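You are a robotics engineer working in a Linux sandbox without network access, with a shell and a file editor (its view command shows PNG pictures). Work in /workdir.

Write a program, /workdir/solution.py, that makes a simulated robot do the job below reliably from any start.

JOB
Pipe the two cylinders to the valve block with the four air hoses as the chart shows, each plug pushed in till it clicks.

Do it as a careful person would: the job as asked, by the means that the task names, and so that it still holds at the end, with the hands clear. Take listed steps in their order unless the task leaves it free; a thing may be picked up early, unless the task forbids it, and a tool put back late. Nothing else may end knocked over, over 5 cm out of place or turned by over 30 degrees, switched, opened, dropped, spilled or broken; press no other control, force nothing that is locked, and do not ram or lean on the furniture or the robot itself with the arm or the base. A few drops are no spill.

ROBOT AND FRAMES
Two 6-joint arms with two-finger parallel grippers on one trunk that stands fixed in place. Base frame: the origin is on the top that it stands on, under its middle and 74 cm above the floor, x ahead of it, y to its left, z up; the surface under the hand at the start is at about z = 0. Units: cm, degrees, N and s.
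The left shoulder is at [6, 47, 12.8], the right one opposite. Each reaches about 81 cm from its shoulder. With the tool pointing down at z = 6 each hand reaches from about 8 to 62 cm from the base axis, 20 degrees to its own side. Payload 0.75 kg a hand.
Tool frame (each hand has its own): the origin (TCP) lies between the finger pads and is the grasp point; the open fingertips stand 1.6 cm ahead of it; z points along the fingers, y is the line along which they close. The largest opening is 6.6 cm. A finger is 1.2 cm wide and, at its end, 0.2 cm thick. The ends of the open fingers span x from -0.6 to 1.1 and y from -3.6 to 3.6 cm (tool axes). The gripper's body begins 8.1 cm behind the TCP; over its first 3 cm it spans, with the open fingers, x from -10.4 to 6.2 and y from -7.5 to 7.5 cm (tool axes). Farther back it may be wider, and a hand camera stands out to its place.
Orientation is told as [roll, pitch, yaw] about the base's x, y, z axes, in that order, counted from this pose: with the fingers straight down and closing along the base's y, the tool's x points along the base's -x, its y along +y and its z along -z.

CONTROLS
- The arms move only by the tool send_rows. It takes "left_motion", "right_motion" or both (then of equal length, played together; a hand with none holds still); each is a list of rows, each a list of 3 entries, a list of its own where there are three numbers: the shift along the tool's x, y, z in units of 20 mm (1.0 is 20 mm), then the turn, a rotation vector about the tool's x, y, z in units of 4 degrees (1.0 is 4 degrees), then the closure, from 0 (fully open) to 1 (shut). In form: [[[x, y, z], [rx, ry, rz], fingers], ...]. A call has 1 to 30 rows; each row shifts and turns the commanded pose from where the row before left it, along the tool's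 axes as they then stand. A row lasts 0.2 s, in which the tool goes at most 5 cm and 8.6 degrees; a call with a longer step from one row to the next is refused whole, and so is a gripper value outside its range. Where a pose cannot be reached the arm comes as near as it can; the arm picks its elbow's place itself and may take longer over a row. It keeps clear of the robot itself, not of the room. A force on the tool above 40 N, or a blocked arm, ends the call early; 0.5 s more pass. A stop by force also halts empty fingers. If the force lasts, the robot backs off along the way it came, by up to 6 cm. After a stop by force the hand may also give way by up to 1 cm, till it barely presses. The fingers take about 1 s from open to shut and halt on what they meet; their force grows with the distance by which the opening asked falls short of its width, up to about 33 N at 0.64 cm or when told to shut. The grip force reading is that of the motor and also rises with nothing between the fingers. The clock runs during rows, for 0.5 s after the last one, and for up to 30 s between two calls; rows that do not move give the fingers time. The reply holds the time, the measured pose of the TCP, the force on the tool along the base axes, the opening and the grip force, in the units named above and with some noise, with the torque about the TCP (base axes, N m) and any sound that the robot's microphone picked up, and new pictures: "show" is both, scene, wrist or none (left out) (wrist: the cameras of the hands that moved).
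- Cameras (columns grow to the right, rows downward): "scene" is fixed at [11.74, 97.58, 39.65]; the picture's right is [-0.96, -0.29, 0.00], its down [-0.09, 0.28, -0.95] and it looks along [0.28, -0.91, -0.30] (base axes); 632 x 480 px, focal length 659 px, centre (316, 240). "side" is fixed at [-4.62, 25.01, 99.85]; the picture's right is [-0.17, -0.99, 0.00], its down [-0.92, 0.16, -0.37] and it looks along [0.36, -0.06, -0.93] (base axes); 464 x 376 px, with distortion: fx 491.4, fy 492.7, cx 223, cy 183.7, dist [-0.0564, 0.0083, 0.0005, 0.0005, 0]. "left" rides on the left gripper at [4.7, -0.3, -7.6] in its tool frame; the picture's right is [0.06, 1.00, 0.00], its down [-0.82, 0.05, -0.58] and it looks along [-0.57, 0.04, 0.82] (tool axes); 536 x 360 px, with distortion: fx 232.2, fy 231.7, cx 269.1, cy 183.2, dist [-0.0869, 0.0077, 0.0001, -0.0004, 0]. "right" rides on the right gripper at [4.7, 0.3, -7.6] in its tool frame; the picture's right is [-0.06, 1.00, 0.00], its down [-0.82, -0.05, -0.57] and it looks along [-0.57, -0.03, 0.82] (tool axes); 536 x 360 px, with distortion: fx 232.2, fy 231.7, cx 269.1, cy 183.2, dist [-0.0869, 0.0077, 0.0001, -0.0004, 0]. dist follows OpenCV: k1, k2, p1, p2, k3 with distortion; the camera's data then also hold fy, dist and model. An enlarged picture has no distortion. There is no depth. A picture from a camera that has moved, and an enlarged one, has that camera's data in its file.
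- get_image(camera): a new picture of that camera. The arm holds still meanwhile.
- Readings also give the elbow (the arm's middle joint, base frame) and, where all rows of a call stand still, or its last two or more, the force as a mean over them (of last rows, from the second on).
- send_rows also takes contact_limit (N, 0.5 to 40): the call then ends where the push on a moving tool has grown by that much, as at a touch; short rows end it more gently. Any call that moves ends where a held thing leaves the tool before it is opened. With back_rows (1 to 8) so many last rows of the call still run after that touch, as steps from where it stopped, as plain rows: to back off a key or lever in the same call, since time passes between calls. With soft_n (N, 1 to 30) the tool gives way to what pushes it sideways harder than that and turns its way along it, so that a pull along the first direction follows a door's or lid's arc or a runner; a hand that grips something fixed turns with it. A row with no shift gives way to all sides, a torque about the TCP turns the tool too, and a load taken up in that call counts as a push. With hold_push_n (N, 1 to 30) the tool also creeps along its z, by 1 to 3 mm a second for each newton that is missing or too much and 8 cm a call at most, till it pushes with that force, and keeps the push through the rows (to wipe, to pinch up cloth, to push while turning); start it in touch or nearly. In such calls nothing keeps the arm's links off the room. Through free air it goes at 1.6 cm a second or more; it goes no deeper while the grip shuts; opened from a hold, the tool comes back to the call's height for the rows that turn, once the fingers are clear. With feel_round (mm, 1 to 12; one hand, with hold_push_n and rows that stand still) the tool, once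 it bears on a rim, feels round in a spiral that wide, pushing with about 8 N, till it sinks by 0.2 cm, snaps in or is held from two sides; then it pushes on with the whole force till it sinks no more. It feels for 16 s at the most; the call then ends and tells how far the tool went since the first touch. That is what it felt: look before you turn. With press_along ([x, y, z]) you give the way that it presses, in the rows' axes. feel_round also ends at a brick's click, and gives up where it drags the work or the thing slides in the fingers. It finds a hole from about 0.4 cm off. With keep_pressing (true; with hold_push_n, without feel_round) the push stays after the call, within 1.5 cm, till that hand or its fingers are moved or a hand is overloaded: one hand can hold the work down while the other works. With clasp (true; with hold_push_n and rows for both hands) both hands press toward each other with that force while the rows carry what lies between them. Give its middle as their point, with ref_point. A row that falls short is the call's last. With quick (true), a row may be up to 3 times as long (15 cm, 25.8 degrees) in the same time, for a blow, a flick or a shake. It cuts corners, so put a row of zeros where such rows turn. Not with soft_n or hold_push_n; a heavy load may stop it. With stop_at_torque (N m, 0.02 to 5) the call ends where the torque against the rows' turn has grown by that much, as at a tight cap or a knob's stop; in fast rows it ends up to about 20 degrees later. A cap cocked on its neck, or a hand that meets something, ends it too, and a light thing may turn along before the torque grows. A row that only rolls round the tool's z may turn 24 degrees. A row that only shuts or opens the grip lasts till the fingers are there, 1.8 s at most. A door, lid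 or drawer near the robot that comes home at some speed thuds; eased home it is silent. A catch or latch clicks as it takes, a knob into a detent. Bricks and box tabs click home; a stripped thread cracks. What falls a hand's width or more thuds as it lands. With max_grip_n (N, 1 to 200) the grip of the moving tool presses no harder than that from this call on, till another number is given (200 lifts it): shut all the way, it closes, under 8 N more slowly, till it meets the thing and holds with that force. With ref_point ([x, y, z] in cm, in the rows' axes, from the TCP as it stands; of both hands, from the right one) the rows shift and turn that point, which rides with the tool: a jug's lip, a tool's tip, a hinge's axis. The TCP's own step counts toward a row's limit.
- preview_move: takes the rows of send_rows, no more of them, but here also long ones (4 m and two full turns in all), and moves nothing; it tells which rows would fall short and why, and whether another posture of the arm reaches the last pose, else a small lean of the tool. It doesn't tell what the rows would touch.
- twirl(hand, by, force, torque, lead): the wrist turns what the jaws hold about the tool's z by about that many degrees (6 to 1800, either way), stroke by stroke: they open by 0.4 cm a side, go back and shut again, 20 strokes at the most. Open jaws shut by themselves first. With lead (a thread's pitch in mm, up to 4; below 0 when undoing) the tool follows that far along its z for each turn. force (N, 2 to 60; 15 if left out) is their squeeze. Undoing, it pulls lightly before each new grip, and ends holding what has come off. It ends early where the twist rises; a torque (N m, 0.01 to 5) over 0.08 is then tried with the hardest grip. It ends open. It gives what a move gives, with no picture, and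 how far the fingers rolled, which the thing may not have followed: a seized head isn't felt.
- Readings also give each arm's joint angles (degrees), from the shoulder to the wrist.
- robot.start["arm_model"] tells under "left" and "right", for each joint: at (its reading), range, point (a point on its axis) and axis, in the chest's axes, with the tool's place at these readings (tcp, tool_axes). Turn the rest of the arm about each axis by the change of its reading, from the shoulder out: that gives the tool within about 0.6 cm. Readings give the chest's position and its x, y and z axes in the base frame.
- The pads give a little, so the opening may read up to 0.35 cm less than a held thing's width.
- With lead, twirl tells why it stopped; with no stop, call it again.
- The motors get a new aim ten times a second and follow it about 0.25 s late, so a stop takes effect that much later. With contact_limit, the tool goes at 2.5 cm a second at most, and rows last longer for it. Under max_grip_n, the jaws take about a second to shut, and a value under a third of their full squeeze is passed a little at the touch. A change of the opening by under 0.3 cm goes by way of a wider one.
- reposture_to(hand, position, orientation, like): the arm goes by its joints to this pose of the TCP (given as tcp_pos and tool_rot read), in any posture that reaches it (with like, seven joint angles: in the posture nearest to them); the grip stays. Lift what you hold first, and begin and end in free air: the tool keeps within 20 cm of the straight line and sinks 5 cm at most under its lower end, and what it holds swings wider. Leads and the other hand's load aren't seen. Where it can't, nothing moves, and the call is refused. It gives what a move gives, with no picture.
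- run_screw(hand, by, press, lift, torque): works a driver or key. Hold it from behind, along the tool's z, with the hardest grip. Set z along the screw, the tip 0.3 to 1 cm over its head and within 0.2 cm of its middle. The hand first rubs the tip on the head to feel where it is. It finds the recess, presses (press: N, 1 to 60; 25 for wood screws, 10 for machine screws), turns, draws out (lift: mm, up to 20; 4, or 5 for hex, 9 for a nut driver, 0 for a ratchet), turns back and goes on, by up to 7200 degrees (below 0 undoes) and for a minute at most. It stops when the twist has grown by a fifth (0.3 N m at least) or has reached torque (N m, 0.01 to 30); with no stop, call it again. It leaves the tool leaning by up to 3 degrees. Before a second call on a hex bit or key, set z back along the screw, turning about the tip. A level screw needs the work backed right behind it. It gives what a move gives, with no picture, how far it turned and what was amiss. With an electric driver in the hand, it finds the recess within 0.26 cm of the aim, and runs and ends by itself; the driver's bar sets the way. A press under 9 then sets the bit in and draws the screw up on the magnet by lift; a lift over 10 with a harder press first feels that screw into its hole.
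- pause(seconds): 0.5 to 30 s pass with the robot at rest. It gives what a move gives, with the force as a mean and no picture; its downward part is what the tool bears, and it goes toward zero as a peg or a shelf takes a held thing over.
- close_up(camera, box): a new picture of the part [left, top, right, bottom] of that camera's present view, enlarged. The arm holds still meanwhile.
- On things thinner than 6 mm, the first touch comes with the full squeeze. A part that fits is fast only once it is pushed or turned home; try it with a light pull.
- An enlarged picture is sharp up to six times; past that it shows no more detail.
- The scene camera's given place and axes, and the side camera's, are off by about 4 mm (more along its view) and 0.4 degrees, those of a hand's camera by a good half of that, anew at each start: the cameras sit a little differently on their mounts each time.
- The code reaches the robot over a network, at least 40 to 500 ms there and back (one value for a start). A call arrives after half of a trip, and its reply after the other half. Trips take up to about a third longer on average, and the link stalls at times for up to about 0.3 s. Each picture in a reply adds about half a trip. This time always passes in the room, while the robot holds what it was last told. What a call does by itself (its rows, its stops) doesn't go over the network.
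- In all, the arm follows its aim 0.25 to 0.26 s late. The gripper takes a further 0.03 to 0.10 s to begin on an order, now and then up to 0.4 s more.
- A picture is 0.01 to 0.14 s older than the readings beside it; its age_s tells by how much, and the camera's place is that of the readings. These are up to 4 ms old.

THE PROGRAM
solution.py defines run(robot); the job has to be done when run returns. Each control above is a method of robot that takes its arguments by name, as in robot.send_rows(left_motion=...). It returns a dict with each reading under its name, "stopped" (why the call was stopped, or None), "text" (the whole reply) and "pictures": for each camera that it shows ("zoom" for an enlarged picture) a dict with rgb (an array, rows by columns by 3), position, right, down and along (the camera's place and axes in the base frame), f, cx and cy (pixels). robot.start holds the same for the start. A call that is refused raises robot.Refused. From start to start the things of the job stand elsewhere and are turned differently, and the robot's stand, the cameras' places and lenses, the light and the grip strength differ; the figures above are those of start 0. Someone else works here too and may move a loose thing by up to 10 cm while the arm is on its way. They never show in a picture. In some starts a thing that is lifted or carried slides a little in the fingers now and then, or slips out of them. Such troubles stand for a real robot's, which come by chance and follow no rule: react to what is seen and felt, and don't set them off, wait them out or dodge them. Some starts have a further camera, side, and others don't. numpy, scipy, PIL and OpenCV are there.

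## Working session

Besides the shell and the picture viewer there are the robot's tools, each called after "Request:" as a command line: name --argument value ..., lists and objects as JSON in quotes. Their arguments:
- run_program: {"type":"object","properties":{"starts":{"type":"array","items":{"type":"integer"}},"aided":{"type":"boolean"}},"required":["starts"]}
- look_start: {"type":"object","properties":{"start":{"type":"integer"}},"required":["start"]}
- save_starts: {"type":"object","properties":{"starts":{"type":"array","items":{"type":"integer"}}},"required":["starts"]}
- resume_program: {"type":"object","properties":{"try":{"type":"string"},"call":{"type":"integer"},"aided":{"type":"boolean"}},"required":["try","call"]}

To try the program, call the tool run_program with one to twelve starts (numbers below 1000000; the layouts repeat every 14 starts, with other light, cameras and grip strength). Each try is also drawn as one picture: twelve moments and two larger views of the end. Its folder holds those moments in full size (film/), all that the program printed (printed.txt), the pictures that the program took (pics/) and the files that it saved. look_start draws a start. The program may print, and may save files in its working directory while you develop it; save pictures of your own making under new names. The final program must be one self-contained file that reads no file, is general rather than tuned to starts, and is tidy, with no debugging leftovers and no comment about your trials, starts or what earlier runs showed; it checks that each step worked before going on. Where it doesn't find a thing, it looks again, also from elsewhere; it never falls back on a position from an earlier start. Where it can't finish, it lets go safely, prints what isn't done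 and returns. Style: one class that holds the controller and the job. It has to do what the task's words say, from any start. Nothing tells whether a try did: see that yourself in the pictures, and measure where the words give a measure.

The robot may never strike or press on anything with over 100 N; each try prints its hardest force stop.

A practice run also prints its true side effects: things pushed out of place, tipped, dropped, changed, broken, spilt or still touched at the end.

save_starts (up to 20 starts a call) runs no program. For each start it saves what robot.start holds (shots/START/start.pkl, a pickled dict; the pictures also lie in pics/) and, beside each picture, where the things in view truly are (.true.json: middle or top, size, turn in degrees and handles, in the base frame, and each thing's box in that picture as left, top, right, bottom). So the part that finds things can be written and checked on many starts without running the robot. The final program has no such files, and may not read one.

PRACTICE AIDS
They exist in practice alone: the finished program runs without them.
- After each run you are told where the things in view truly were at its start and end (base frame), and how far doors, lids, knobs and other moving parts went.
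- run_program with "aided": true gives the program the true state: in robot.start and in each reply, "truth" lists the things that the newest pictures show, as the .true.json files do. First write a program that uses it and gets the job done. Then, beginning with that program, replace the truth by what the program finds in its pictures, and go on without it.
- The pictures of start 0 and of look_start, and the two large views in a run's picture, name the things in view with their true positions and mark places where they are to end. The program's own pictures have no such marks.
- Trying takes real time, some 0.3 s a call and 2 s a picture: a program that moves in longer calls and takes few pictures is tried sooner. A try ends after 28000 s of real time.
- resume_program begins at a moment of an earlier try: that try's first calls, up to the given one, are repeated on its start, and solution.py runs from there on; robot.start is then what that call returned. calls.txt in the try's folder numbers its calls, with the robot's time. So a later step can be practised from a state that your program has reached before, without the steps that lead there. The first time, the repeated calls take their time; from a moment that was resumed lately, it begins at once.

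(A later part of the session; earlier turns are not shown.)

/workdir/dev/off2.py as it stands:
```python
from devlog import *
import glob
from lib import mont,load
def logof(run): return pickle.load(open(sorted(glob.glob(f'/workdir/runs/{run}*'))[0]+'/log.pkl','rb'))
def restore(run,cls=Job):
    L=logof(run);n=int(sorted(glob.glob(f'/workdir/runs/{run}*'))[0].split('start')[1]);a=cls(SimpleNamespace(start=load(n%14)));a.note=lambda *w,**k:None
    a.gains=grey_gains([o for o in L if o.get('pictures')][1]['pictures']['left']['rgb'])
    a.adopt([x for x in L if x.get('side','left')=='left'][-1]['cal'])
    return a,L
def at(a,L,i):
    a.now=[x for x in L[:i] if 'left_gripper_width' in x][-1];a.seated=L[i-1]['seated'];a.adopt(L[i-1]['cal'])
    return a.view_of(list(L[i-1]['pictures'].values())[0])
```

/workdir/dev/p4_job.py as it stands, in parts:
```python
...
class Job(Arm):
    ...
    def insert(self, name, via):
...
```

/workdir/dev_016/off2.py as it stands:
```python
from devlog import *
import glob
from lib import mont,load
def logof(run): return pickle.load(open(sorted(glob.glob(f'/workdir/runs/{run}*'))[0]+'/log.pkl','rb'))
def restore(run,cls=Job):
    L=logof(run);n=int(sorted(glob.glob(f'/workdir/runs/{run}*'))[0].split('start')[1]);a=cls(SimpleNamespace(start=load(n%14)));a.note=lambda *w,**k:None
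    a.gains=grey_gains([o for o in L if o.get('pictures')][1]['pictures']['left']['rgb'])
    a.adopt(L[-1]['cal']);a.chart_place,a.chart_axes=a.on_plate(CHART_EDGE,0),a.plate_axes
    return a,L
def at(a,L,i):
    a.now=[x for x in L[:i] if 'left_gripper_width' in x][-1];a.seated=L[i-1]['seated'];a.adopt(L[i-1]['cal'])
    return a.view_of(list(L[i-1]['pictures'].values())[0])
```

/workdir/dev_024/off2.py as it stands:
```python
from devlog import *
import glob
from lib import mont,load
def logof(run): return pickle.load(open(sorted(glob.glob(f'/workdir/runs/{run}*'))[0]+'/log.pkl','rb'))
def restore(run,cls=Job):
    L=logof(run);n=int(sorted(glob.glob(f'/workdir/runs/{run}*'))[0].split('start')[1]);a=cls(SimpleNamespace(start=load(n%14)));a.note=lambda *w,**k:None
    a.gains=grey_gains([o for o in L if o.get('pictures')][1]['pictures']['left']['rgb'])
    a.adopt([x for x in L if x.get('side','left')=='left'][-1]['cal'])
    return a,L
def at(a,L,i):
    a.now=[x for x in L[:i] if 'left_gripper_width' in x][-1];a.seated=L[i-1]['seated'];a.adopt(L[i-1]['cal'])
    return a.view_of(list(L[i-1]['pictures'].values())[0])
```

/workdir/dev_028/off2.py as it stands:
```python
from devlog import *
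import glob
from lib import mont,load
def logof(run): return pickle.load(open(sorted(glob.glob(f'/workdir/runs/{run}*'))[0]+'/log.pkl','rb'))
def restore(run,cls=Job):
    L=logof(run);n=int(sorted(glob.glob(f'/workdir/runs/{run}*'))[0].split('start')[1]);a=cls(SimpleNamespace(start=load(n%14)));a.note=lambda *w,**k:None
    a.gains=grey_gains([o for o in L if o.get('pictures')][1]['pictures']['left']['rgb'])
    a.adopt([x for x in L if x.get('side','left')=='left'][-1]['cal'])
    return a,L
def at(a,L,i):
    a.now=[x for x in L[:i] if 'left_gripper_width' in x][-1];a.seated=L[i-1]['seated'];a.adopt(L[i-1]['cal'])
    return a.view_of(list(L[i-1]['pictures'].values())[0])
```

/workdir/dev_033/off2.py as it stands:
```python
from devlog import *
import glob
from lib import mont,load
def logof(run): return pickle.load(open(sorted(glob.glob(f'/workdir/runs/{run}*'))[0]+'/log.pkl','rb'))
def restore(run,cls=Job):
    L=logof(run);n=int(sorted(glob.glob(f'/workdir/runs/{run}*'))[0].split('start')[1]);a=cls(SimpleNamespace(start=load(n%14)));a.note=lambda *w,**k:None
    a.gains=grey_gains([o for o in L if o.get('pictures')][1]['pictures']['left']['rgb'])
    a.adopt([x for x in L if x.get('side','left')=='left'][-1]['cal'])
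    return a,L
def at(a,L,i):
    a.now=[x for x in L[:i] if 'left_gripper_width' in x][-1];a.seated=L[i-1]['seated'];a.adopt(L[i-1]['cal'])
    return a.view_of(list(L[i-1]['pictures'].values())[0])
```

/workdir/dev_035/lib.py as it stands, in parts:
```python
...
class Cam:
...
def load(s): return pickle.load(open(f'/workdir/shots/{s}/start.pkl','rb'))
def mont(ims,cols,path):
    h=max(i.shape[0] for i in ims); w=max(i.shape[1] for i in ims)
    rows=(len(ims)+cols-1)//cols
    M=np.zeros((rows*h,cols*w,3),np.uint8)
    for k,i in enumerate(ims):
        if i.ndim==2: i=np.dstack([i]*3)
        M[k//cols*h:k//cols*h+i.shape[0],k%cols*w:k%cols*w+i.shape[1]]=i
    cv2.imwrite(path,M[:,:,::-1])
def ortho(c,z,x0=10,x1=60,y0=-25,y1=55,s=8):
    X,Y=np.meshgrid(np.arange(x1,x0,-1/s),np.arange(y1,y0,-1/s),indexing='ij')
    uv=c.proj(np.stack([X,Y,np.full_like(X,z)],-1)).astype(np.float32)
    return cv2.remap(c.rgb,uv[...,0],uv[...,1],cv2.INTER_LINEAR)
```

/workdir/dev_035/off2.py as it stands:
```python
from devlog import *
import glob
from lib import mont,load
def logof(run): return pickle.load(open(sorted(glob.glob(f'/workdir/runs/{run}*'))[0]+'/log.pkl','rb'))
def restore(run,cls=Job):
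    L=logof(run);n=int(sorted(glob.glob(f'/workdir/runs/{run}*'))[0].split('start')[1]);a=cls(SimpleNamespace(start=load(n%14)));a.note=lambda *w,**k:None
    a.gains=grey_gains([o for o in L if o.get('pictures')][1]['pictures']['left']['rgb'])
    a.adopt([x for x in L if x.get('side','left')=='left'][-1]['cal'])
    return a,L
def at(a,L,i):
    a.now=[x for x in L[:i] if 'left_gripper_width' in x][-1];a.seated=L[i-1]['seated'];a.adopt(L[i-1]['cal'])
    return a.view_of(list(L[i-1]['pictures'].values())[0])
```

```bash
cd /workdir; grep -n -E "RESULT|TROUBLE|> plug|> near|> grasp|FELT|pop" runs/036_start20/trace.txt | cut -c1-150 | head -70; cat dev/tag.py dev/fits.py dev/strip.py
```

```text
34:    > plug 1.1 [18.54 21.1   0.65] 88 0.0
35:    > plug 0.67 [ 3.67 53.44  0.65] -104 0.0
36:    > plug 0.65 [17.42  4.61  0.65] -112 0.0
39:    > near 0.88 [38.32 36.02  0.65] [0.03 1.   0.  ]
42:    > grasp 0.0 0 60
80:    > FELT [ 0.08 -0.02 -0.76]
81:    > RESULT LIFT DOWN True [ 0.08 -0.02 -0.76] [0. 0. 0. 0. 0. 0.]
90:    > plug 1.19 [11.12 20.73  0.65] 104 1.6
93:    > near 1.2 [30.61 35.63  0.65] [-0.24  0.97  0.  ]
96:    > grasp 1.2 0 60
134:    > FELT [ 0.08 -0.01 -0.91]
135:    > RESULT LIFT UP True [ 0.08 -0.01 -0.91] [0. 0. 0. 0. 0. 0.]
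144:    > plug 0.63 [ 3.96 53.51  0.65] -104 0.0
147:    > plug 0.79 [23.28  7.71  0.65] 72 0.6
148:    > plug 0.72 [45.59 17.36  0.65] -96 None
151:    > near 0.78 [42.75 22.2   0.65] [0.56 0.83 0.  ]
156:    > near 0.69 [42.96 22.61  0.65] [0.44 0.9  0.  ]
169:    > near 0.91 [40.38 22.85  0.65] [0.03 1.   0.  ]
172:    > near 0.98 [40.45 22.75  0.65] [0.03 1.   0.  ]
175:    > grasp 0.8 0 60
208:    > FELT [ 0.06  0.05 -0.85]
209:    > RESULT 4 True [ 0.06  0.05 -0.85] [0. 0. 0. 0. 0. 0.]
232:    > TROUBLE no loose blue plug was found within reach
252:    > TROUBLE no loose blue plug was found within reach
272:    > TROUBLE no loose blue plug was found within reach
278:    > plug 1.22 [22.02 20.16  0.65] 88 0.8
279:    > plug 0.65 [21.63 10.71  0.65] -88 0.8
280:    > plug 0.57 [21.41 16.47  0.65] -112 2.2
281:    > plug 0.53 [22.05 -0.    0.65] 80 0.5
284:    > near 1.22 [41.53 35.    0.65] [0.03 1.   0.  ]
287:    > grasp 0.8 0 60
324:    > FELT [ 0.02  0.01 -0.79]
325:    > RESULT 3 True [ 0.02  0.01 -0.79] [0. 0. 0. 0. 0. 0.]
334:    > plug 1.12 [15.88  3.07  0.65] 96 0.0
337:    > near 1.23 [35.27 18.15  0.65] [-0.1   0.99  0.  ]
351:    > near 1.24 [35.34 18.17  0.65] [-0.1   0.99  0.  ]
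364:    > near 1.2 [35.39 18.01  0.65] [-0.1   0.99  0.  ]
367:    > grasp 0.0 0 60
399:    > FELT [ 0.02  0.02 -0.81]
400:    > RESULT 2 True [ 0.02  0.02 -0.81] [0. 0. 0. 0. 0. 0.]
409:    > plug 1.23 [16.79 19.61  0.65] 80 0.0
410:    > plug 0.54 [14.61 -2.17  0.65] 48 1.7
411:    > plug 0.54 [15.87 15.92  0.65] -120 0.0
412:    > plug 0.51 [16.21 14.16  0.65] 88 0.0
415:    > near 1.2 [36.18 34.36  0.65] [0.17 0.98 0.  ]
418:    > grasp 0.0 0 60
461:    > RESULT LID UP True [ 0.09  0.21 -0.84] [ 0.05  0.72  0.08  1.57 -0.52  0.01]
484:    > TROUBLE no loose blue plug was found within reach
504:    > TROUBLE no loose blue plug was found within reach
import sys,re
from lib import *
def pics(run,pat,cam=None):
    L=pickle.load(open(sorted(glob.glob(f'/workdir/runs/{run}*'))[0]+'/log.pkl','rb'))
    for i,o in enumerate(L):
        if re.search(pat,o['tag']):
            for k,p in o.get('pictures',{}).items():
                if cam is None or k in cam: yield i+1,o,k,p
if __name__=='__main__':
    ims=[];a=sys.argv
    lo,hi=(map(int,a[5].split(':')) if len(a)>5 else (0,9999))
    for i,o,k,p in pics(a[1],a[2],a[3].split(',')):
        if not lo<=i<=hi: continue
        im=p['rgb'].copy()
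        if k=='scene': im=im[:400,100:520].copy()
        cv2.putText(im,f"{i} {o['tag']}",(3,15),0,.55,(255,0,255),2);ims.append(im)
    mont(ims[:16],int(a[4]),'/workdir/v/a.png');print(len(ims))
import sys,re
from lib import *
a=sys.argv;F=pickle.load(open(sorted(glob.glob(f'/workdir/runs/{a[1]}*'))[0]+'/fits.pkl','rb'))
lo,hi=map(int,a[3].split(':'));crop=len(a)>5
ims=[cv2.imdecode(j,1)[...,::-1] for i,k,j in F if re.search(a[2],k) and lo<=i<=hi]
if crop: ims=[np.vstack([im[:20,:200],im[:,168:368]]) for im in ims]
print(len(ims));mont(ims[:int(a[4])*(3 if not crop else 3)],int(a[4]),'/workdir/v/a.png')
from off2 import *
def strip(run,idx,tr=True):
    a,L=restore(run);ims=[]
    for i in idx:
        v=at(a,L,i);a.chart=L[i-1]['chart']
        if tr:
            for _ in range(3): a.trace_chart([v])
        p,R=a.board();R=R@spin(1,-CHART_LEAN)
        X_,Y=np.meshgrid(np.arange(5,-9,-.05),np.arange(32,-30,-.05),indexing='ij')
        P=p+np.stack([X_,Y,np.full_like(Y,.35)],-1)@R.T
        im=np.clip((np.maximum(sample(v.rgb,project(v,P)),0)/255)**.7*255,0,255).astype(np.uint8)
        for y in range(-20,21,2): cv2.line(im,(int((32-y)*20),90 if y%10 else 70),(int((32-y)*20),100),(0,255,0),1)
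        cv2.putText(im,f'{run} {i} {a.chart}',(3,15),0,.5,(255,0,255),2);ims.append(im)
    return ims
if __name__=='__main__':
    mont(strip(sys.argv[1],list(map(int,sys.argv[2:]))),1,'/workdir/v/a.png')
```

View /workdir/runs/036_start20/film.png

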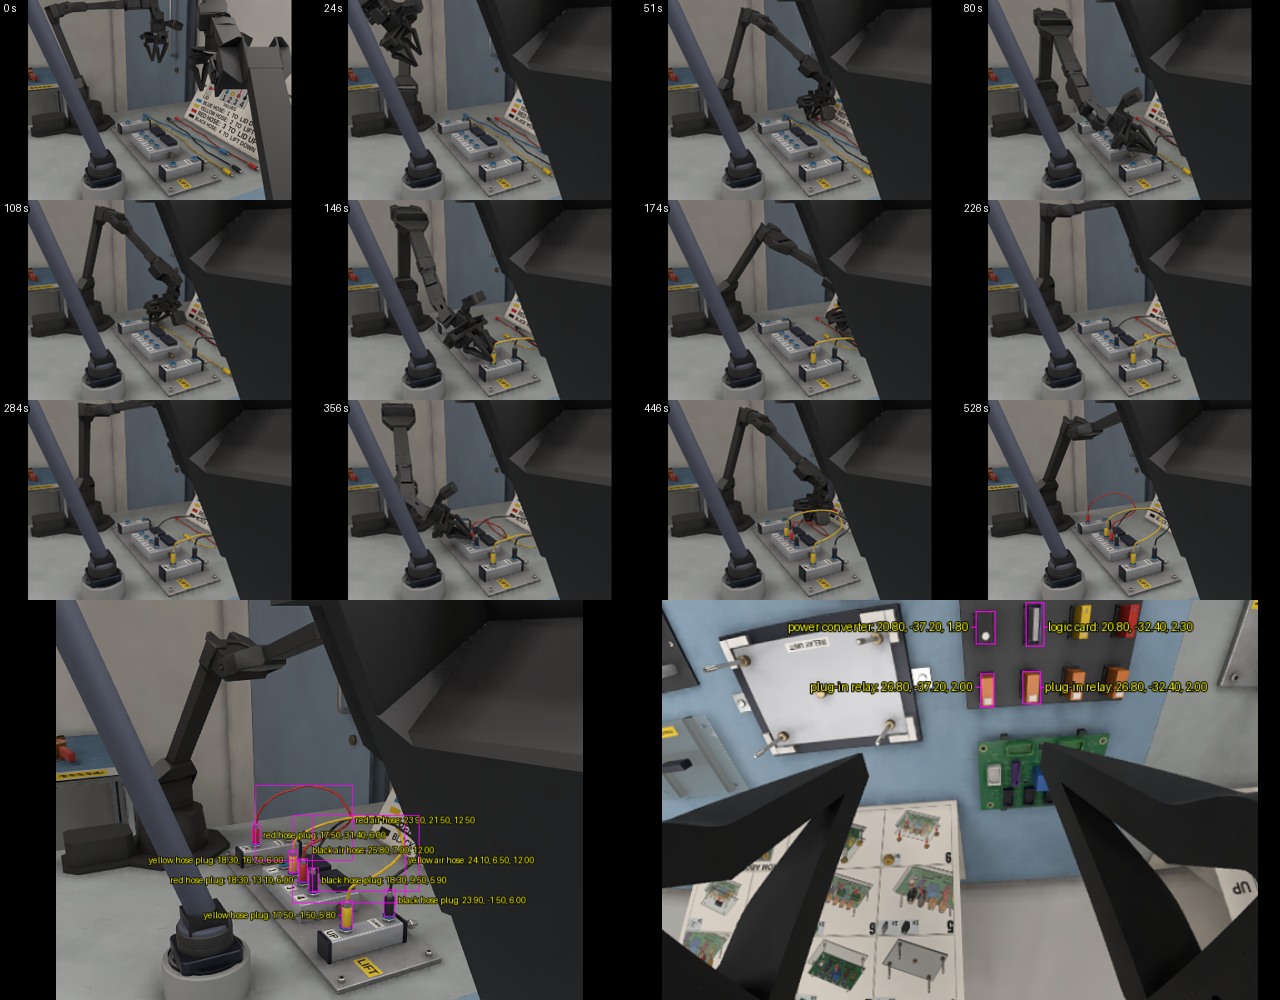

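```bash
cd /workdir; sed -n 30,62p runs/036_start20/trace.txt | cut -c1-170; python3 - <<'E'
import sys; sys.path.insert(0,'/workdir/dev')
from off2 import *
L=logof('036_start20')
for i,o in enumerate(L[:75]):
    T=o.get('truth') or []
    if o.get('pictures'): print(i+1,o['tag'],[(t['name'][:12],t['centre']) for t in T if 'blue' in t['name']])
E
cd dev; python3 tag.py 036_start20 'fetch|close_in|caught|check|sight' left,zoom 3 15:48
```

```text
21 PIC caught_hoses<prepare ('black', array([18.4, 21.1,  0.6]), 90)  
    > traced [25.25 -0.15 -0.1 ] 27.2
22 fetch<connect 39.5 [12.88 19.05 29.07] F [-2.2, 1.3, -3.1] w 6.6   
23 PIC fetch<connect ('yellow', array([11.1, 20.8,  0.6]), 90)  
    > plug 1.1 [18.54 21.1   0.65] 88 0.0
    > plug 0.67 [ 3.67 53.44  0.65] -104 0.0
    > plug 0.65 [17.42  4.61  0.65] -112 0.0
24 close_in<fetch 44.4 [18.59 20.51  8.76] F [0.1, 0.0, 2.5] w 6.6   
25 PIC close_in<fetch ('black', array([18.4, 21.1,  0.6]), 90)  
    > near 0.88 [38.32 36.02  0.65] [0.03 1.   0.  ]
26 PIC measure_lying<close_in ('black', array([18.4, 21.1,  0.6]), 90)  
    > lying [38.09 35.8   0.83] [ 0.06  1.   -0.  ] 0.56 clutter [0. 0. 0.]
    > grasp 0.0 0 60
27 take<fetch 47.3 [18.48 20.36  4.12] F [1.4, -0.9, 1.4] w 1.99   
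28 PIC measure_lying<take ('black', array([18.4, 21.1,  0.6]), 90)  
    > lying [38.09 35.8   0.86] [ 0.06  1.   -0.  ] 0.55 clutter [0. 0. 0.]
29 creep<set_down 48.9 [18.72 20.13  3.34] F [-2.2, 2.3, 0.4] w 1.99   
30 creep<set_down 49.9 [18.68 20.16  3.24] F [0.7, 0.7, 0.8] w 1.99   
31 set_down<take 50.8 [18.52 20.35  2.51] F [-0.6, -0.5, 1.6] w 1.99   
32 set_down<take 51.8 [18.57 20.38  1.89] F [-3.0, 2.3, 0.0] w 1.99   
33 set_down<take 52.7 [18.59 20.36  1.85] F [-2.4, 1.6, 0.9] w 1.99   
    > down [ 0.05  0.05 -0.03]
34 take<fetch 53.9 [18.6  20.36  1.85] F [-2.3, 1.9, 0.6] w 1.17   
35 take<fetch 55.2 [18.78 19.94  8.51] F [1.1, -1.1, -2.6] w 1.17   
36 PIC check_hold<take ('black', array([18.8, 20.7,  7.4]), 90)  
    > held [-0.05  0.05 -0.05] 58.5 0.5 0.5
    > entry LIFT DOWN (1.3759032953119363, -35)
37 insert<connect 63.3 [15.62 23.33 35.84] F [0.0, 0.7, 1.2] w 1.17   ['heard: thud, thud, thud']
38 insert<connect 68.8 [  3.33 -14.68  16.06] F [0.4, -4.9, -1.7] w 1.17   
39 PIC check_hold<insert ('black', array([  4.3, -15.2,  15.4]), 1)  
    > held [-0.05  0.05 -0.07] 58.4 0.6 0.43
    > entry LIFT DOWN (1.375069312827541, -35)
40 insert<connect 71.1 [  4.77 -15.76   9.67] F [-1.0, -0.1, 1.3] w 1.17   
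3 find_plate<prepare [('blue air hos', [34.4, 24.4, 0.4]), ('blue hose pl', [30.4, 45.0, 0.6]), ('blue hose pl', [38.2, 3.8, 0.6])]
5 find_plate<prepare [('blue air hos', [34.4, 24.4, 0.4]), ('blue hose pl', [30.4, 45.0, 0.6]), ('blue hose pl', [38.2, 3.8, 0.6])]
7 find_plate<prepare [('blue air hos', [34.4, 24.4, 0.4]), ('blue hose pl', [30.4, 45.0, 0.6]), ('blue hose pl', [38.2, 3.8, 0.6])]
9 find_plate<prepare [('blue air hos', [34.4, 24.4, 0.4]), ('blue hose pl', [30.4, 45.0, 0.6]), ('blue hose pl', [38.2, 3.8, 0.6])]
11 find_plate<prepare [('blue air hos', [34.4, 24.4, 0.4]), ('blue hose pl', [30.4, 45.0, 0.6]), ('blue hose pl', [38.2, 3.8, 0.6])]
13 find_plate<prepare [('blue air hos', [34.4, 24.4, 0.4]), ('blue hose pl', [30.4, 45.0, 0.6]), ('blue hose pl', [38.2, 3.8, 0.6])]
15 find_plate<prepare [('blue air hos', [34.4, 24.4, 0.4]), ('blue hose pl', [30.4, 45.0, 0.6]), ('blue hose pl', [38.2, 3.8, 0.6])]
17 read_chart<prepare [('blue air hos', [34.4, 24.4, 0.4]), ('blue hose pl', [30.4, 45.0, 0.6]), ('blue hose pl', [38.2, 3.8, 0.6])]
19 caught_hoses<prepare [('blue air hos', [34.4, 24.4, 0.4]), ('blue hose pl', [30.4, 45.0, 0.6]), ('blue hose pl', [38.2, 3.8, 0.6])]
21 caught_hoses<prepare [('blue air hos', [34.4, 24.4, 0.4]), ('blue hose pl', [30.4, 45.0, 0.6]), ('blue hose pl', [38.2, 3.8, 0.6])]
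23 fetch<connect [('blue air hos', [34.4, 24.4, 0.4]), ('blue hose pl', [30.4, 45.0, 0.6]), ('blue hose pl', [38.2, 3.8, 0.6])]
25 close_in<fetch [('blue air hos', [34.4, 24.4, 0.4]), ('blue hose pl', [30.4, 45.0, 0.6]), ('blue hose pl', [38.2, 3.8, 0.6])]
26 measure_lying<close_in [('blue air hos', [34.4, 24.4, 0.4]), ('blue hose pl', [30.4, 45.0, 0.6]), ('blue hose pl', [38.2, 3.8, 0.6])]
28 measure_lying<take [('blue air hos', [34.4, 24.4, 0.4]), ('blue hose pl', [30.4, 45.0, 0.6]), ('blue hose pl', [38.2, 3.8, 0.6])]
36 check_hold<take [('blue air hos', [34.5, 24.4, 0.6]), ('blue hose pl', [30.4, 45.0, 0.6]), ('blue hose pl', [38.2, 3.8, 0.7])]
39 check_hold<insert [('blue air hos', [20.0, 64.9, -73.6]), ('blue hose pl', [36.3, 56.1, -73.3]), ('blue hose pl', [17.2, 82.3, -73.3])]
41 sight_port<insert [('blue air hos', [20.0, 64.9, -73.6]), ('blue hose pl', [36.3, 56.1, -73.3]), ('blue hose pl', [17.2, 82.3, -73.3])]
43 sight_port<insert [('blue air hos', [20.0, 64.9, -73.6]), ('blue hose pl', [36.3, 56.1, -73.3]), ('blue hose pl', [17.2, 82.3, -73.3])]
53 insert<connect [('blue air hos', [20.0, 64.9, -73.6]), ('blue hose pl', [36.3, 56.1, -73.3]), ('blue hose pl', [17.2, 82.3, -73.3])]
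56 insert<connect [('blue air hos', [20.0, 64.9, -73.6]), ('blue hose pl', [36.3, 56.1, -73.3]), ('blue hose pl', [17.2, 82.3, -73.3])]
59 fetch<connect [('blue air hos', [20.0, 64.9, -73.6]), ('blue hose pl', [36.3, 56.1, -73.3]), ('blue hose pl', [17.2, 82.3, -73.3])]
61 close_in<fetch [('blue air hos', [20.0, 64.9, -73.6]), ('blue hose pl', [36.3, 56.1, -73.3]), ('blue hose pl', [17.2, 82.3, -73.3])]
62 measure_lying<close_in [('blue air hos', [20.0, 64.9, -73.6]), ('blue hose pl', [36.3, 56.1, -73.3]), ('blue hose pl', [17.2, 82.3, -73.3])]
64 measure_lying<take [('blue air hos', [20.0, 64.9, -73.6]), ('blue hose pl', [36.3, 56.1, -73.3]), ('blue hose pl', [17.2, 82.3, -73.3])]
71 check_hold<take [('blue air hos', [20.0, 64.9, -73.6]), ('blue hose pl', [36.3, 56.1, -73.3]), ('blue hose pl', [17.2, 82.3, -73.3])]
74 check_hold<insert [('blue air hos', [20.0, 64.9, -73.6]), ('blue hose pl', [36.3, 56.1, -73.3]), ('blue hose pl', [17.2, 82.3, -73.3])]
9
```

```bash
cd /workdir; grep -n -E "RESULT|TROUBLE|> plug|> near|> grasp|FELT|pop|thud|> held" runs/036_start18/trace.txt | cut -c1-150 | tail -62; grep -n -E "> ports|calibrated" runs/036_start19/trace.txt | cut -c1-150; tail -12 runs/036_start19/trace.txt | cut -c1-120
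```

```text
487:    > FELT [ 0.02  0.06 -0.86]
488:    > RESULT 1 True [ 0.02  0.06 -0.86] [0. 0. 0. 0. 0. 0.]
497:    > plug 1.17 [17.69 21.54  0.65] -40 0.0
498:    > plug 1.15 [13.89 12.95  0.65] -160 0.5
499:    > plug 0.67 [ 6.89 27.61  0.65] -176 0.0
500:    > plug 0.66 [10.56 27.08  0.65] 0 1.5
503:    > near 1.21 [40.58 37.19  0.65] [ 0.77 -0.64  0.  ]
506:    > grasp 0.0 0 60
518:    > held [-0.12  0.04  0.09] 62.6 0.0 0.6
523:    > held [-0.01  0.04  0.31] 64.6 0.3 0.6
527:    > held [-0.04  0.03  0.36] 62.6 0.3 0.65
531:    > held [-0.03  0.04  0.34] 63.7 0.2 0.65
544:    > RESULT 3 True [ 0.03  0.02 -0.82] [ 0.09  1.16  0.74  1.6  -0.48 -0.58]
553:    > plug 1.05 [10.94 12.47  0.65] 48 6.1
556:    > near 1.11 [33.99 28.25  0.65] [0.77 0.64 0.  ]
559:    > grasp 5.5 0 65
572:    > held [0.02 0.01 0.51] 57.7 -4.9 0.7
576:    > held [0.02 0.   0.5 ] 56.4 -4.2 0.68
580:    > held [0.   0.   0.53] 54.8 -4.0 0.7
584:    > held [0.02 0.   0.51] 55.1 -4.2 0.71
595:    > FELT [ 0.03 -0.14 -0.81]
598:    > RESULT 2 True [ 0.07 -0.05 -1.04] [ 0.08  0.66  0.49  0.84 -0.49 -0.42]
607:    > plug 0.72 [11.52 14.52  0.65] 0 6.8
608:    > plug 0.55 [11.08 -5.16  0.65] -80 2.6
609:    > plug 0.53 [10.98 -1.48  0.65] 96 2.4
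612:    > near 0.84 [34.71 30.2   0.65] [1. 0. 0.]
627:    > near 0.92 [34.5  30.25  0.65] [ 0.99 -0.14  0.  ]
632:    > near 0.94 [34.57 30.33  0.65] [ 0.99 -0.14  0.  ]
635:    > grasp 3.6 0 65
645:412 take<fetch 598.9 [10.64 14.83  9.28] F [1.3, 0.0, -3.0] w 0.34   ['heard: thud']
646:    > TROUBLE the plug is not between the fingers
653:    > plug 0.68 [ 6.88 13.84  0.65] 8 None
654:    > plug 0.57 [10.44 -6.54  0.65] 56 5.7
655:    > plug 0.52 [10.8  -3.5   0.65] 80 3.8
660:    > plug 0.69 [ 6.94 14.26  0.65] 8 None
663:    > plug 0.94 [ 7.07 14.01  0.65] 8 None
664:    > plug 0.55 [10.27 -9.71  0.65] -8 None
667:    > plug 0.98 [ 7.1  14.49  0.65] 8 None
668:    > plug 0.67 [  2.53 -38.57   0.65] 176 None
669:    > plug 0.65 [12.83  0.97  0.65] 72 0.0
670:    > plug 0.61 [11.51 -2.53  0.65] -120 0.7
675:    > plug 0.95 [ 7.36 14.31  0.65] 8 None
676:    > plug 0.64 [14.35 -0.35  0.65] -56 0.8
677:    > plug 0.59 [13.97 -4.98  0.65] -112 0.0
678:    > plug 0.54 [13.11  2.23  0.65] 104 0.0
679:    > TROUBLE no loose red plug was found within reach
685:    > plug 0.67 [ 6.81 13.85  0.65] -168 None
686:    > plug 0.52 [10.7  -5.73  0.65] -72 4.1
687:    > plug 0.51 [10.72 -3.65  0.65] 72 4.3
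690:    > plug 0.55 [10.14 -4.08  0.65] 88 3.1
693:    > plug 0.75 [ 6.69 14.31  0.65] -168 None
696:    > plug 0.93 [ 7.06 13.95  0.65] 8 None
697:    > plug 0.62 [11.22 -8.99  0.65] 16 4.4
700:    > plug 0.97 [ 7.18 14.47  0.65] 8 None
701:    > plug 0.67 [  2.45 -38.59   0.65] -176 None
702:    > plug 0.63 [12.76  1.28  0.65] 72 0.0
703:    > plug 0.61 [11.59 -2.39  0.65] -120 0.5
708:    > plug 0.95 [ 7.27 14.3   0.65] 8 None
709:    > plug 0.63 [14.43 -0.52  0.65] -56 0.8
710:    > plug 0.61 [14.04 -5.15  0.65] 16 1.5
711:    > plug 0.56 [10.67 -5.75  0.65] -160 1.9
712:    > TROUBLE no loose red plug was found within reach
4:    > ports 7 0.15 [-0.31 -0.27  5.21 -0.4  -0.01  0.   -0.   -0.06  0.01  0.01  0.   22.64 13.83 -0.96]
7:    > ports 5 0.16 [-0.16  0.03  5.31 -0.08 -0.62  0.21  0.03 -0.37  0.03 -0.09 -0.   22.23 14.25 -1.68]
10:    > ports 6 0.16 [ 0.04 -0.22  5.23 -0.15 -0.5   0.23  0.07 -0.42  0.01 -0.11 -0.01 22.4  14.16 -1.56]
13:    > ports 6 0.16 [ 0.09 -0.31  5.1  -0.07 -0.61  0.21 -0.03 -0.46  0.05  0.03  0.01 22.42 14.07 -1.62]
16:    > ports 5 0.15 [ 0.13 -0.34  5.16  0.01 -0.6   0.12 -0.04 -0.48  0.06 -0.04  0.01 22.48 14.07 -1.63]
19:    > ports 5 0.19 [ 0.09 -0.29  5.19  0.07 -0.62  0.18 -0.02 -0.46  0.11 -0.1   0.   22.4  14.12 -1.61]
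22:    > calibrated 6 0.21 [ 0.07 -0.27  5.19  0.06 -0.69  0.13 -0.09 -0.47 -0.01 -0.04 -0.06 22.42 14.1  -1.62]
37:    > ports 6 0.7 [ 0.11  0.05  0.85 -1.92  1.06  0.   -0.02  0.02 -0.01 -0.01 -0.   23.72 14.94 -1.51]
40:    > ports 5 0.46 [ 0.02  0.07  0.63 -1.49  2.   -0.01 -0.04  0.02 -0.   -0.08 -0.01 23.53 14.74 -0.61]
45:    > ports 5 0.39 [ 0.01  0.08  0.9  -1.3   2.31 -0.02  0.02 -0.05  0.06 -0.15 -0.02 23.66 14.54 -0.28]
50:    > calibrated 3 0.46 [-0.27  0.5   1.06 -1.87  2.51 -0.19  0.24  0.21  0.    0.05  0.11 23.91 14.96 -0.3 ]
28 PIC find_plate<free_hose ('yellow', array([ 13.2, -14. ,   0.6]), 90)  
    > ports 5 0.46 [ 0.02  0.07  0.63 -1.49  2.   -0.01 -0.04  0.02 -0.   -0.08 -0.01 23.53 14.74 -0.61]
29 find_plate<free_hose 53.3 [  8.97 -16.18  26.55] F [4.7, 5.7, 2.0] w 6.6 R  
30 PIC find_plate<free_hose ('yellow', array([ 13.2, -14. ,   0.6]), 90)  
31 find_plate<free_hose 55.7 [  0.69 -11.85  25.1 ] F [3.6, 5.8, 2.1] w 6.6 R  
32 PIC find_plate<free_hose ('yellow', array([ 13.2, -14. ,   0.6]), 90)  
    > ports 5 0.39 [ 0.01  0.08  0.9  -1.3   2.31 -0.02  0.02 -0.05  0.06 -0.15 -0.02 23.66 14.54 -0.28]
33 find_plate<free_hose 58.1 [  3.38 -11.11  21.22] F [-4.3, -4.4, -2.1] w 6.6 R  
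34 PIC find_plate<free_hose ('yellow', array([ 13.2, -14. ,   0.6]), 90)  
35 find_plate<free_hose 61.1 [  2.04 -13.98  25.16] F [-3.3, -5.7, -2.9] w 6.6 R  
36 PIC find_plate<free_hose ('yellow', array([ 13.2, -14. ,   0.6]), 90)  
    > calibrated 3 0.46 [-0.27  0.5   1.06 -1.87  2.51 -0.19  0.24  0.21  0.    0.05  0.11 23.91 14.96 -0.3 ]
```

```bash
cd /workdir; python3 - <<'E'
import sys; sys.path.insert(0,'/workdir/dev')
from off2 import *
for run,row in (('036_start15',18.3),('036_start18',23.3)):
  L=logof(run);last=None;print(run)
  for i,o in enumerate(L):
    T=o.get('truth') or []
    if o.get('pictures'):
        c=[tuple((np.array(t['centre'])-[row,15,0]).round(1)) for t in T if t['name']=='blue hose plug']
        if len(c)==2 and (last is None or abs(np.array(c)-last).max()>0.25): print(i+1,o['tag'],list(o['seated']),c);last=np.array(c)
E
```

```text
036_start15
3 find_plate<prepare [] [(17.1, 13.4, 0.6), (18.3, -28.5, 0.6)]
38 check_hold<insert [] [(15.6, 14.1, 0.7), (17.5, -27.9, 0.7)]
72 check_hold<insert ['LIFT DOWN'] [(17.0, 14.2, 0.7), (18.8, -27.6, 0.7)]
139 check_hold<take ['LIFT DOWN', 'LIFT UP', '4'] [(17.0, 14.3, 7.2), (18.5, -26.6, 0.7)]
142 check_hold<insert ['LIFT DOWN', 'LIFT UP', '4'] [(-1.5, 6.4, 15.9), (25.3, 21.7, 0.9)]
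144 sight_port<insert ['LIFT DOWN', 'LIFT UP', '4'] [(0.1, 5.2, 8.8), (25.2, 22.1, 0.9)]
146 sight_port<insert ['LIFT DOWN', 'LIFT UP', '4'] [(0.1, 5.2, 7.4), (25.4, 22.3, 0.9)]
159 insert<connect ['LIFT DOWN', 'LIFT UP', '4'] [(-0.1, 5.3, 5.9), (25.4, 22.3, 0.9)]
177 check_hold<take ['LIFT DOWN', 'LIFT UP', '4', '1'] [(0.0, 5.3, 5.9), (25.3, 23.1, 7.9)]
180 check_hold<insert ['LIFT DOWN', 'LIFT UP', '4', '1'] [(0.1, 5.6, 6.3), (-2.5, -0.3, 12.8)]
182 sight_port<insert ['LIFT DOWN', 'LIFT UP', '4', '1'] [(0.1, 5.5, 6.3), (0.1, -0.6, 6.2)]
185 sight_port<insert ['LIFT DOWN', 'LIFT UP', '4', '1'] [(0.1, 5.5, 6.3), (-0.1, -0.2, 5.6)]
198 insert<connect ['LIFT DOWN', 'LIFT UP', '4', '1'] [(0.1, 5.5, 6.3), (-0.1, -0.2, 4.8)]
201 insert<connect ['LIFT DOWN', 'LIFT UP', '4', '1', '3'] [(0.1, 5.5, 6.3), (-0.5, -0.1, 4.5)]
036_start18
3 find_plate<prepare [] [(15.4, 30.0, 0.7), (15.5, -10.8, 0.7)]
79 look_for_catch<free_hose [] [(13.2, 28.5, 0.7), (14.0, -13.0, 0.7)]
108 check_hold<insert [] [(13.3, 28.6, 0.7), (14.3, -13.0, 0.7)]
143 check_hold<insert ['LIFT DOWN'] [(13.2, 29.8, 0.7), (14.6, -11.4, 0.7)]
298 check_hold<take ['LIFT DOWN', 'LIFT UP', '4'] [(13.4, 29.6, 7.4), (15.4, -10.3, 0.7)]
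301 check_hold<insert ['LIFT DOWN', 'LIFT UP', '4'] [(-1.7, 6.5, 16.1), (8.8, 30.8, 0.7)]
303 sight_port<insert ['LIFT DOWN', 'LIFT UP', '4'] [(-0.4, 5.0, 8.6), (8.7, 30.8, 0.7)]
306 sight_port<insert ['LIFT DOWN', 'LIFT UP', '4'] [(0.1, 4.9, 7.5), (8.7, 30.8, 0.7)]
312 insert<connect ['LIFT DOWN', 'LIFT UP', '4'] [(0.0, 5.2, 5.9), (8.6, 30.8, 0.7)]
330 check_hold<take ['LIFT DOWN', 'LIFT UP', '4', '1'] [(0.0, 5.3, 5.9), (9.0, 30.9, 0.9)]
333 check_hold<insert ['LIFT DOWN', 'LIFT UP', '4', '1'] [(0.0, 5.3, 5.9), (7.0, 34.3, 0.7)]
364 check_hold<take ['LIFT DOWN', 'LIFT UP', '4', '1', '3'] [(0.1, 5.5, 5.9), (6.7, 34.9, 0.7)]
366 check_hold<insert ['LIFT DOWN', 'LIFT UP', '4', '1', '3'] [(0.1, 5.5, 5.9), (7.6, 34.0, 0.7)]
418 fetch<connect ['LIFT DOWN', 'LIFT UP', '4', '1', '3', '2'] [(0.1, 5.4, 6.2), (-0.6, 24.3, 0.9)]
```

```bash
cd /workdir; grep -n "heard" runs/036_start15/trace.txt runs/036_start18/trace.txt | cut -c1-160; sed -n '/^17[0-9] /,/^183 /p' runs/036_start15/trace.txt | cut -c1-150 | tail -22; cd dev;  python3 tag.py 036_start15 'fetch|close_in|measure|check|sight' left,zoom 3 163:185
```

```text
runs/036_start15/trace.txt:81:49 lead<press 70.3 [  4.79 -16.04   6.55] F [1.5, -1.3, 13.1] w 1.16   ['heard: snap']
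runs/036_start15/trace.txt:140:87 lead<press 119.9 [ -1.37 -15.48   6.56] F [0.9, -8.2, 11.1] w 1.17   ['heard: snap']
runs/036_start15/trace.txt:194:119 lead<press 158.1 [-0.85 -5.09  6.68] F [0.4, -3.8, 11.4] w 1.16   ['heard: snap']
runs/036_start15/trace.txt:255:157 lead<press 204.3 [-0.97  5.71  6.93] F [1.2, -0.9, 18.7] w 1.16   ['heard: snap']
runs/036_start15/trace.txt:317:196 lead<press 268.2 [-1.23 -1.52  6.94] F [1.4, 10.8, 34.7] w 1.14   ['heard: snap']
runs/036_start15/trace.txt:375:233 lead<press 307.9 [-0.97  1.72  6.75] F [3.3, -3.5, 11.2] w 1.13   ['heard: snap']
runs/036_start15/trace.txt:429:265 lead<press 361.4 [-1.63 15.64  6.72] F [-4.3, -2.1, 16.8] w 1.16   ['heard: snap']
runs/036_start18/trace.txt:193:120 enter<insert 196.2 [  4.85 -16.01   6.58] F [0.8, -0.2, 0.4] w 1.19  stopped in row 5 (left hand): it sank and bears again, o
runs/036_start18/trace.txt:380:245 lead<press 357.4 [ -1.87 -15.44   6.89] F [-0.6, 0.5, 15.3] w 1.12   ['heard: snap']
runs/036_start18/trace.txt:433:278 lead<press 397.5 [-0.79 -5.03  6.57] F [2.5, -3.6, 13.5] w 1.16   ['heard: snap']
runs/036_start18/trace.txt:486:310 enter<insert 444.9 [-0.9   5.8   6.53] F [-0.2, 0.9, 1.0] w 1.17  stopped in row 5 (left hand): it sank and bears again, or i
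runs/036_start18/trace.txt:542:343 lead<press 492.5 [-1.16 -1.25  6.67] F [1.4, -2.9, 10.5] w 1.2   ['heard: snap']
runs/036_start18/trace.txt:596:378 lead<press 551.0 [-1.32  1.77  6.72] F [-1.4, 2.3, 19.5] w 1.18   ['heard: snap']
runs/036_start18/trace.txt:645:412 take<fetch 598.9 [10.64 14.83  9.28] F [1.3, 0.0, -3.0] w 0.34   ['heard: thud']
    > lying [42.5  36.19  0.71] [-0.01  1.    0.  ] 0.74 clutter [0.1  0.   0.39]
171 creep<set_down 221.2 [23.47 19.61  3.2 ] F [-2.7, 1.4, 1.2] w 2.45   
172 set_down<take 222.0 [23.4  19.59  2.34] F [-2.5, 2.7, 0.8] w 2.45   
173 set_down<take 222.8 [23.4  19.72  1.76] F [-2.7, 1.1, 0.3] w 2.45   
174 set_down<take 223.7 [23.41 19.72  1.75] F [-2.9, 1.2, -0.2] w 2.45   
    > down [0.04 0.   0.02]
175 take<fetch 224.9 [23.46 19.71  1.77] F [-2.4, 1.5, 0.4] w 1.15   
176 take<fetch 226.1 [23.53 19.7   8.25] F [-1.1, 0.4, -3.8] w 1.15   
177 PIC check_hold<take ('red', array([23.8, 20.4,  7.2]), 91)  
    > held [-0.04  0.01  0.06] 56.3 -0.1 0.39
    > entry 3 (0.6401507500447684, -25)
178 insert<connect 233.9 [14.96 24.78 36.25] F [-10.2, -5.6, -16.8] w 1.15   
179 insert<connect 238.7 [-2.72 -0.04 16.68] F [0.1, -0.4, 2.5] w 1.15   
180 PIC check_hold<insert ('red', array([-1.6, -0.5, 15.6]), 3)  
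    > held [ 0.35 -0.01 -0.1 ] 54.3 0.3 0.27
    > entry 3 (0.0, -25)
181 insert<connect 240.6 [-0.67 -1.5   9.72] F [-0.3, 0.4, 1.2] w 1.15   
182 PIC sight_port<insert ('red', array([ 0.3, -2. ,  8.6]), 6)  
    > held [0.13 0.   0.22] 57.3 0.0 0.37
    > port [-0.01  0.11  0.01] 0.94 tip [ 0.17 -0.24  1.83] tilt [ -2.95   0.76 -56.92]
    > entry 3 (0.0, -25)
183 insert<connect 241.9 [-1.12 -1.4   9.04] F [0.0, -0.3, 2.5] w 1.15   
8
```

View /workdir/v/a.png

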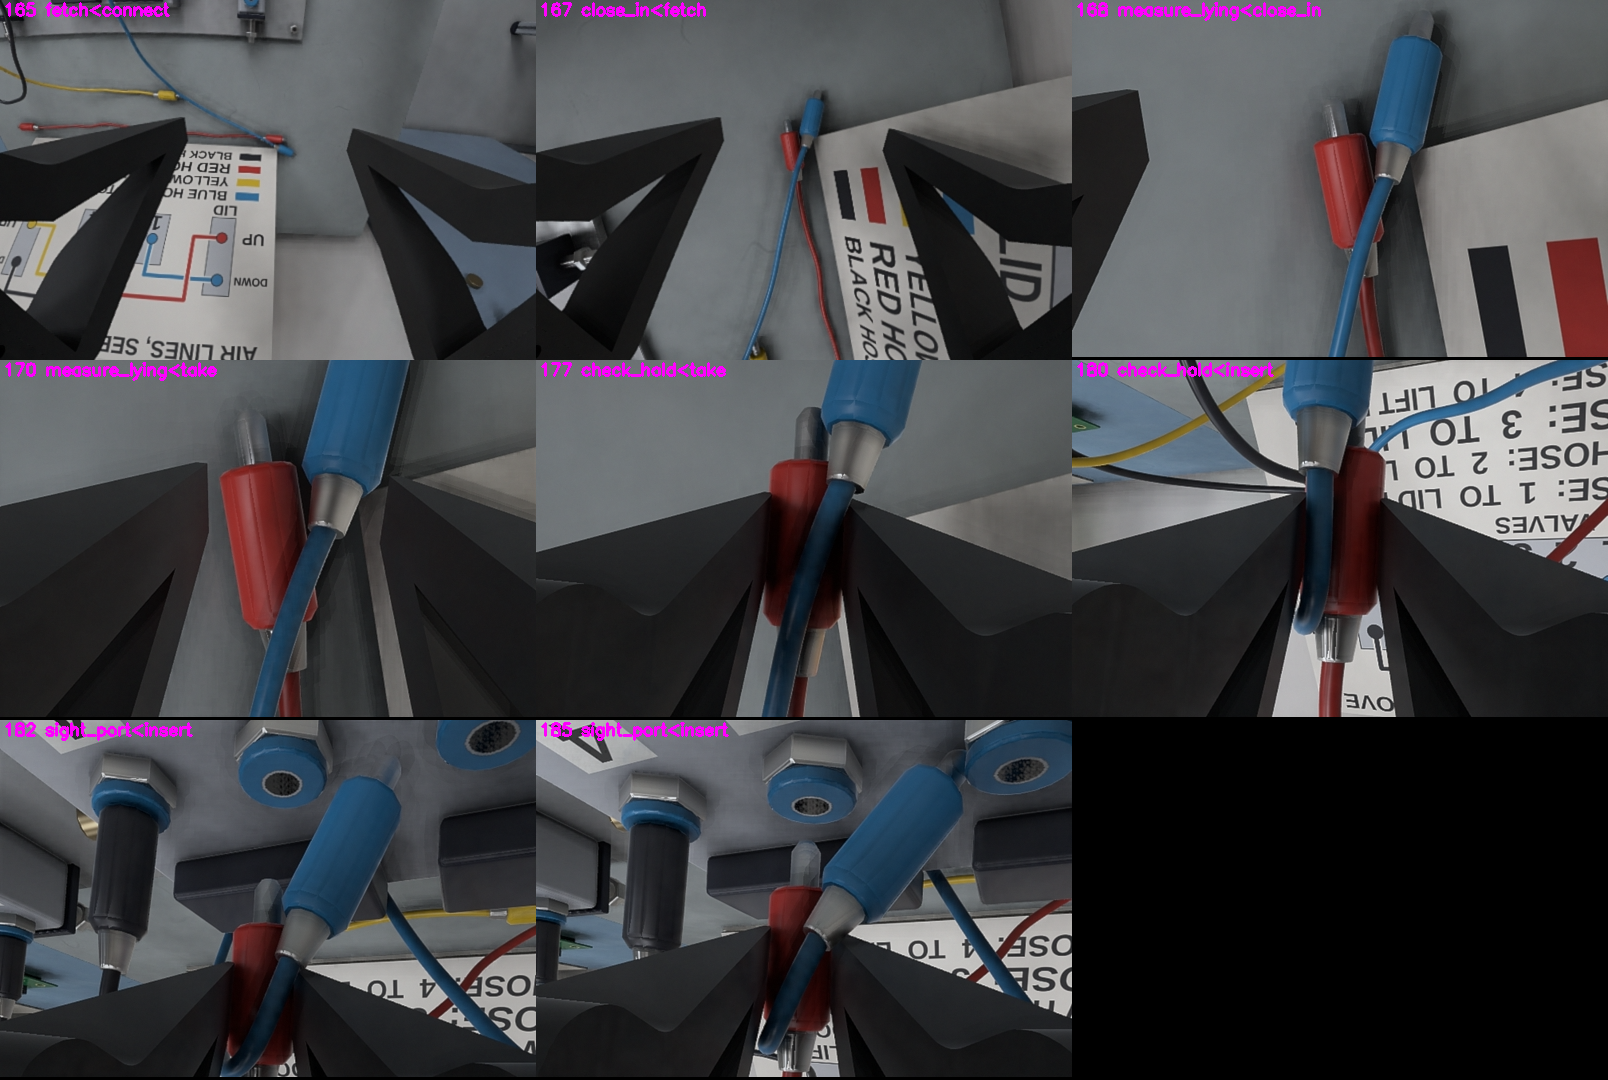

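```bash
cd /workdir; cat dev/lay.py; cat dev/lib.py; ls shots shots/6/pics; ls runs | tr '\n' ' '
```

```text
from lib import *
import sys
def things(n):
    T=[]
    for f in sorted(glob.glob(f'/workdir/shots/{n}/pics/*.true.json')):
        j=json.load(open(f)); T+=j if isinstance(j,list) else j['things']
    return T
if __name__=='__main__':
    T=things(0);seen=set()
    for t in T:
        if t['name'] not in seen: seen.add(t['name']);print({k:v for k,v in t.items() if k not in('box',)})
    ims=[]
    for n in range(14):
        im=load(n)['pictures']['scene']['rgb'][200:470,20:460].copy();cv2.putText(im,str(n),(3,20),0,.7,(255,0,255),2);ims.append(im)
    mont(ims,4,'/workdir/v/a.png')
import numpy as np, cv2, pickle, json, glob
from scipy.spatial.transform import Rotation as Rot
from scipy.optimize import least_squares
np.set_printoptions(precision=2,suppress=True,linewidth=160)
R0=np.diag([-1.,1,-1])
def rmat(rpy): return Rot.from_euler('xyz',rpy,degrees=True).as_matrix()@R0
def rpy(R): return Rot.from_matrix(R@R0).as_euler('xyz',degrees=True)
def rv(v): return Rot.from_rotvec(v).as_matrix()
def unit(v): v=np.asarray(v,float); return v/np.linalg.norm(v)
class Cam:
    def __init__(s,p):
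        s.rgb=p.get('rgb'); s.t=np.array(p['position'],float)
        M=np.array([p['right'],p['down'],p['along']],float).T
        u,_,vt=np.linalg.svd(M); s.R=u@vt
        s.f=np.array([p['f'],p.get('fy',p['f'])]); s.c=np.array([p['cx'],p['cy']],float)
        s.d=np.array(p.get('dist',[0]*5),float)
    def dist(s,n):
        x,y=n[...,0],n[...,1]; r=x*x+y*y; k1,k2,p1,p2,k3=s.d
        g=1+r*(k1+r*(k2+r*k3))
        return np.stack([x*g+2*p1*x*y+p2*(r+2*x*x),y*g+p1*(r+2*y*y)+2*p2*x*y],-1)
    def proj(s,P,R=None,t=None):
        q=(np.asarray(P,float)-(s.t if t is None else t))@(s.R if R is None else R)
        return s.dist(q[...,:2]/q[...,2:])*s.f+s.c
    def ray(s,uv):
        m=(np.asarray(uv,float)-s.c)/s.f; n=m.copy()
        for _ in range(15): n=n+(m-s.dist(n))
        d=np.concatenate([n,np.ones(n.shape[:-1]+(1,))],-1)@s.R.T
        return d/np.linalg.norm(d,axis=-1,keepdims=True)
    def onz(s,uv,z):
        d=s.ray(uv); return s.t+d*((z-s.t[2])/d[...,2:])
def loadpic(path):
    p=json.load(open(path+'.json')); p['rgb']=cv2.imread(path+'.png')[:,:,::-1].copy(); return p
def load(s): return pickle.load(open(f'/workdir/shots/{s}/start.pkl','rb'))
def mont(ims,cols,path):
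    h=max(i.shape[0] for i in ims); w=max(i.shape[1] for i in ims)
    rows=(len(ims)+cols-1)//cols
    M=np.zeros((rows*h,cols*w,3),np.uint8)
    for k,i in enumerate(ims):
        if i.ndim==2: i=np.dstack([i]*3)
        M[k//cols*h:k//cols*h+i.shape[0],k%cols*w:k%cols*w+i.shape[1]]=i
    cv2.imwrite(path,M[:,:,::-1])
def ortho(c,z,x0=10,x1=60,y0=-25,y1=55,s=8):
    X,Y=np.meshgrid(np.arange(x1,x0,-1/s),np.arange(y1,y0,-1/s),indexing='ij')
    uv=c.proj(np.stack([X,Y,np.full_like(X,z)],-1)).astype(np.float32)
    return cv2.remap(c.rgb,uv[...,0],uv[...,1],cv2.INTER_LINEAR)
shots:
0
1
10
11
12
13
14
15
16
17
18
19
2
3
4
5
6
7
8
9

shots/6/pics:
000_left.json
000_left.png
000_left.true.json
000_right.json
000_right.png
000_right.true.json
000_scene.json
000_scene.png
000_scene.true.json
000_side.json
000_side.png
000_side.true.json
002_start0 003_start7 004_start7 005_start7 006_start7 007_start13 007_start7 008_start13 009_start13 010_start13 011_start1 011_start10 012_start1 012_start10 012_start4 013_start0 013_start10 014_start7 015_start7 016_start7 017_start0 018_start0 019_start0 020_start0 021_start13 022_start4 023_start0 023_start10 023_start11 024_start0 025_start0 026_start0 027_start0 028_start0 028_start10 028_start11 028_start4 028_start5 029_start0 029_start10 029_start11 029_start3 029_start5 029_start9 030_start0 030_start10 030_start11 030_start4 030_start5 031_start0 031_start10 031_start11 031_start5 032_start0 032_start10 032_start11 032_start5 033_start0 033_start10 033_start11 033_start4 034_start0 034_start10 034_start11 034_start4 034_start5 035_start0 035_start10 035_start11 035_start4 035_start5 036_start14 036_start15 036_start16 036_start17 036_start18 036_start19 036_start20 
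```

```bash
cd /workdir/dev; python3 - <<'E'
from lib import *
rows={1:18.3,6:18.3,12:18.3,2:28.3,7:28.3,9:28.3,10:28.3}
ims=[]
for n in range(14):
    S=load(n);r=rows.get(n,23.3)
    P=S['pictures']
    k='side' if 'side' in P else 'left'
    k='left'
    im=ortho(Cam(P[k]),0.4,r+7,r+31,-18,52,9)
    im=np.clip((im/255.)**.7*255,0,255).astype(np.uint8)
    cv2.putText(im,str(n),(3,20),0,.7,(255,0,255),2);ims.append(im)
mont(ims,3,'/workdir/v/a.png')
E
```

```text
(no output)
```

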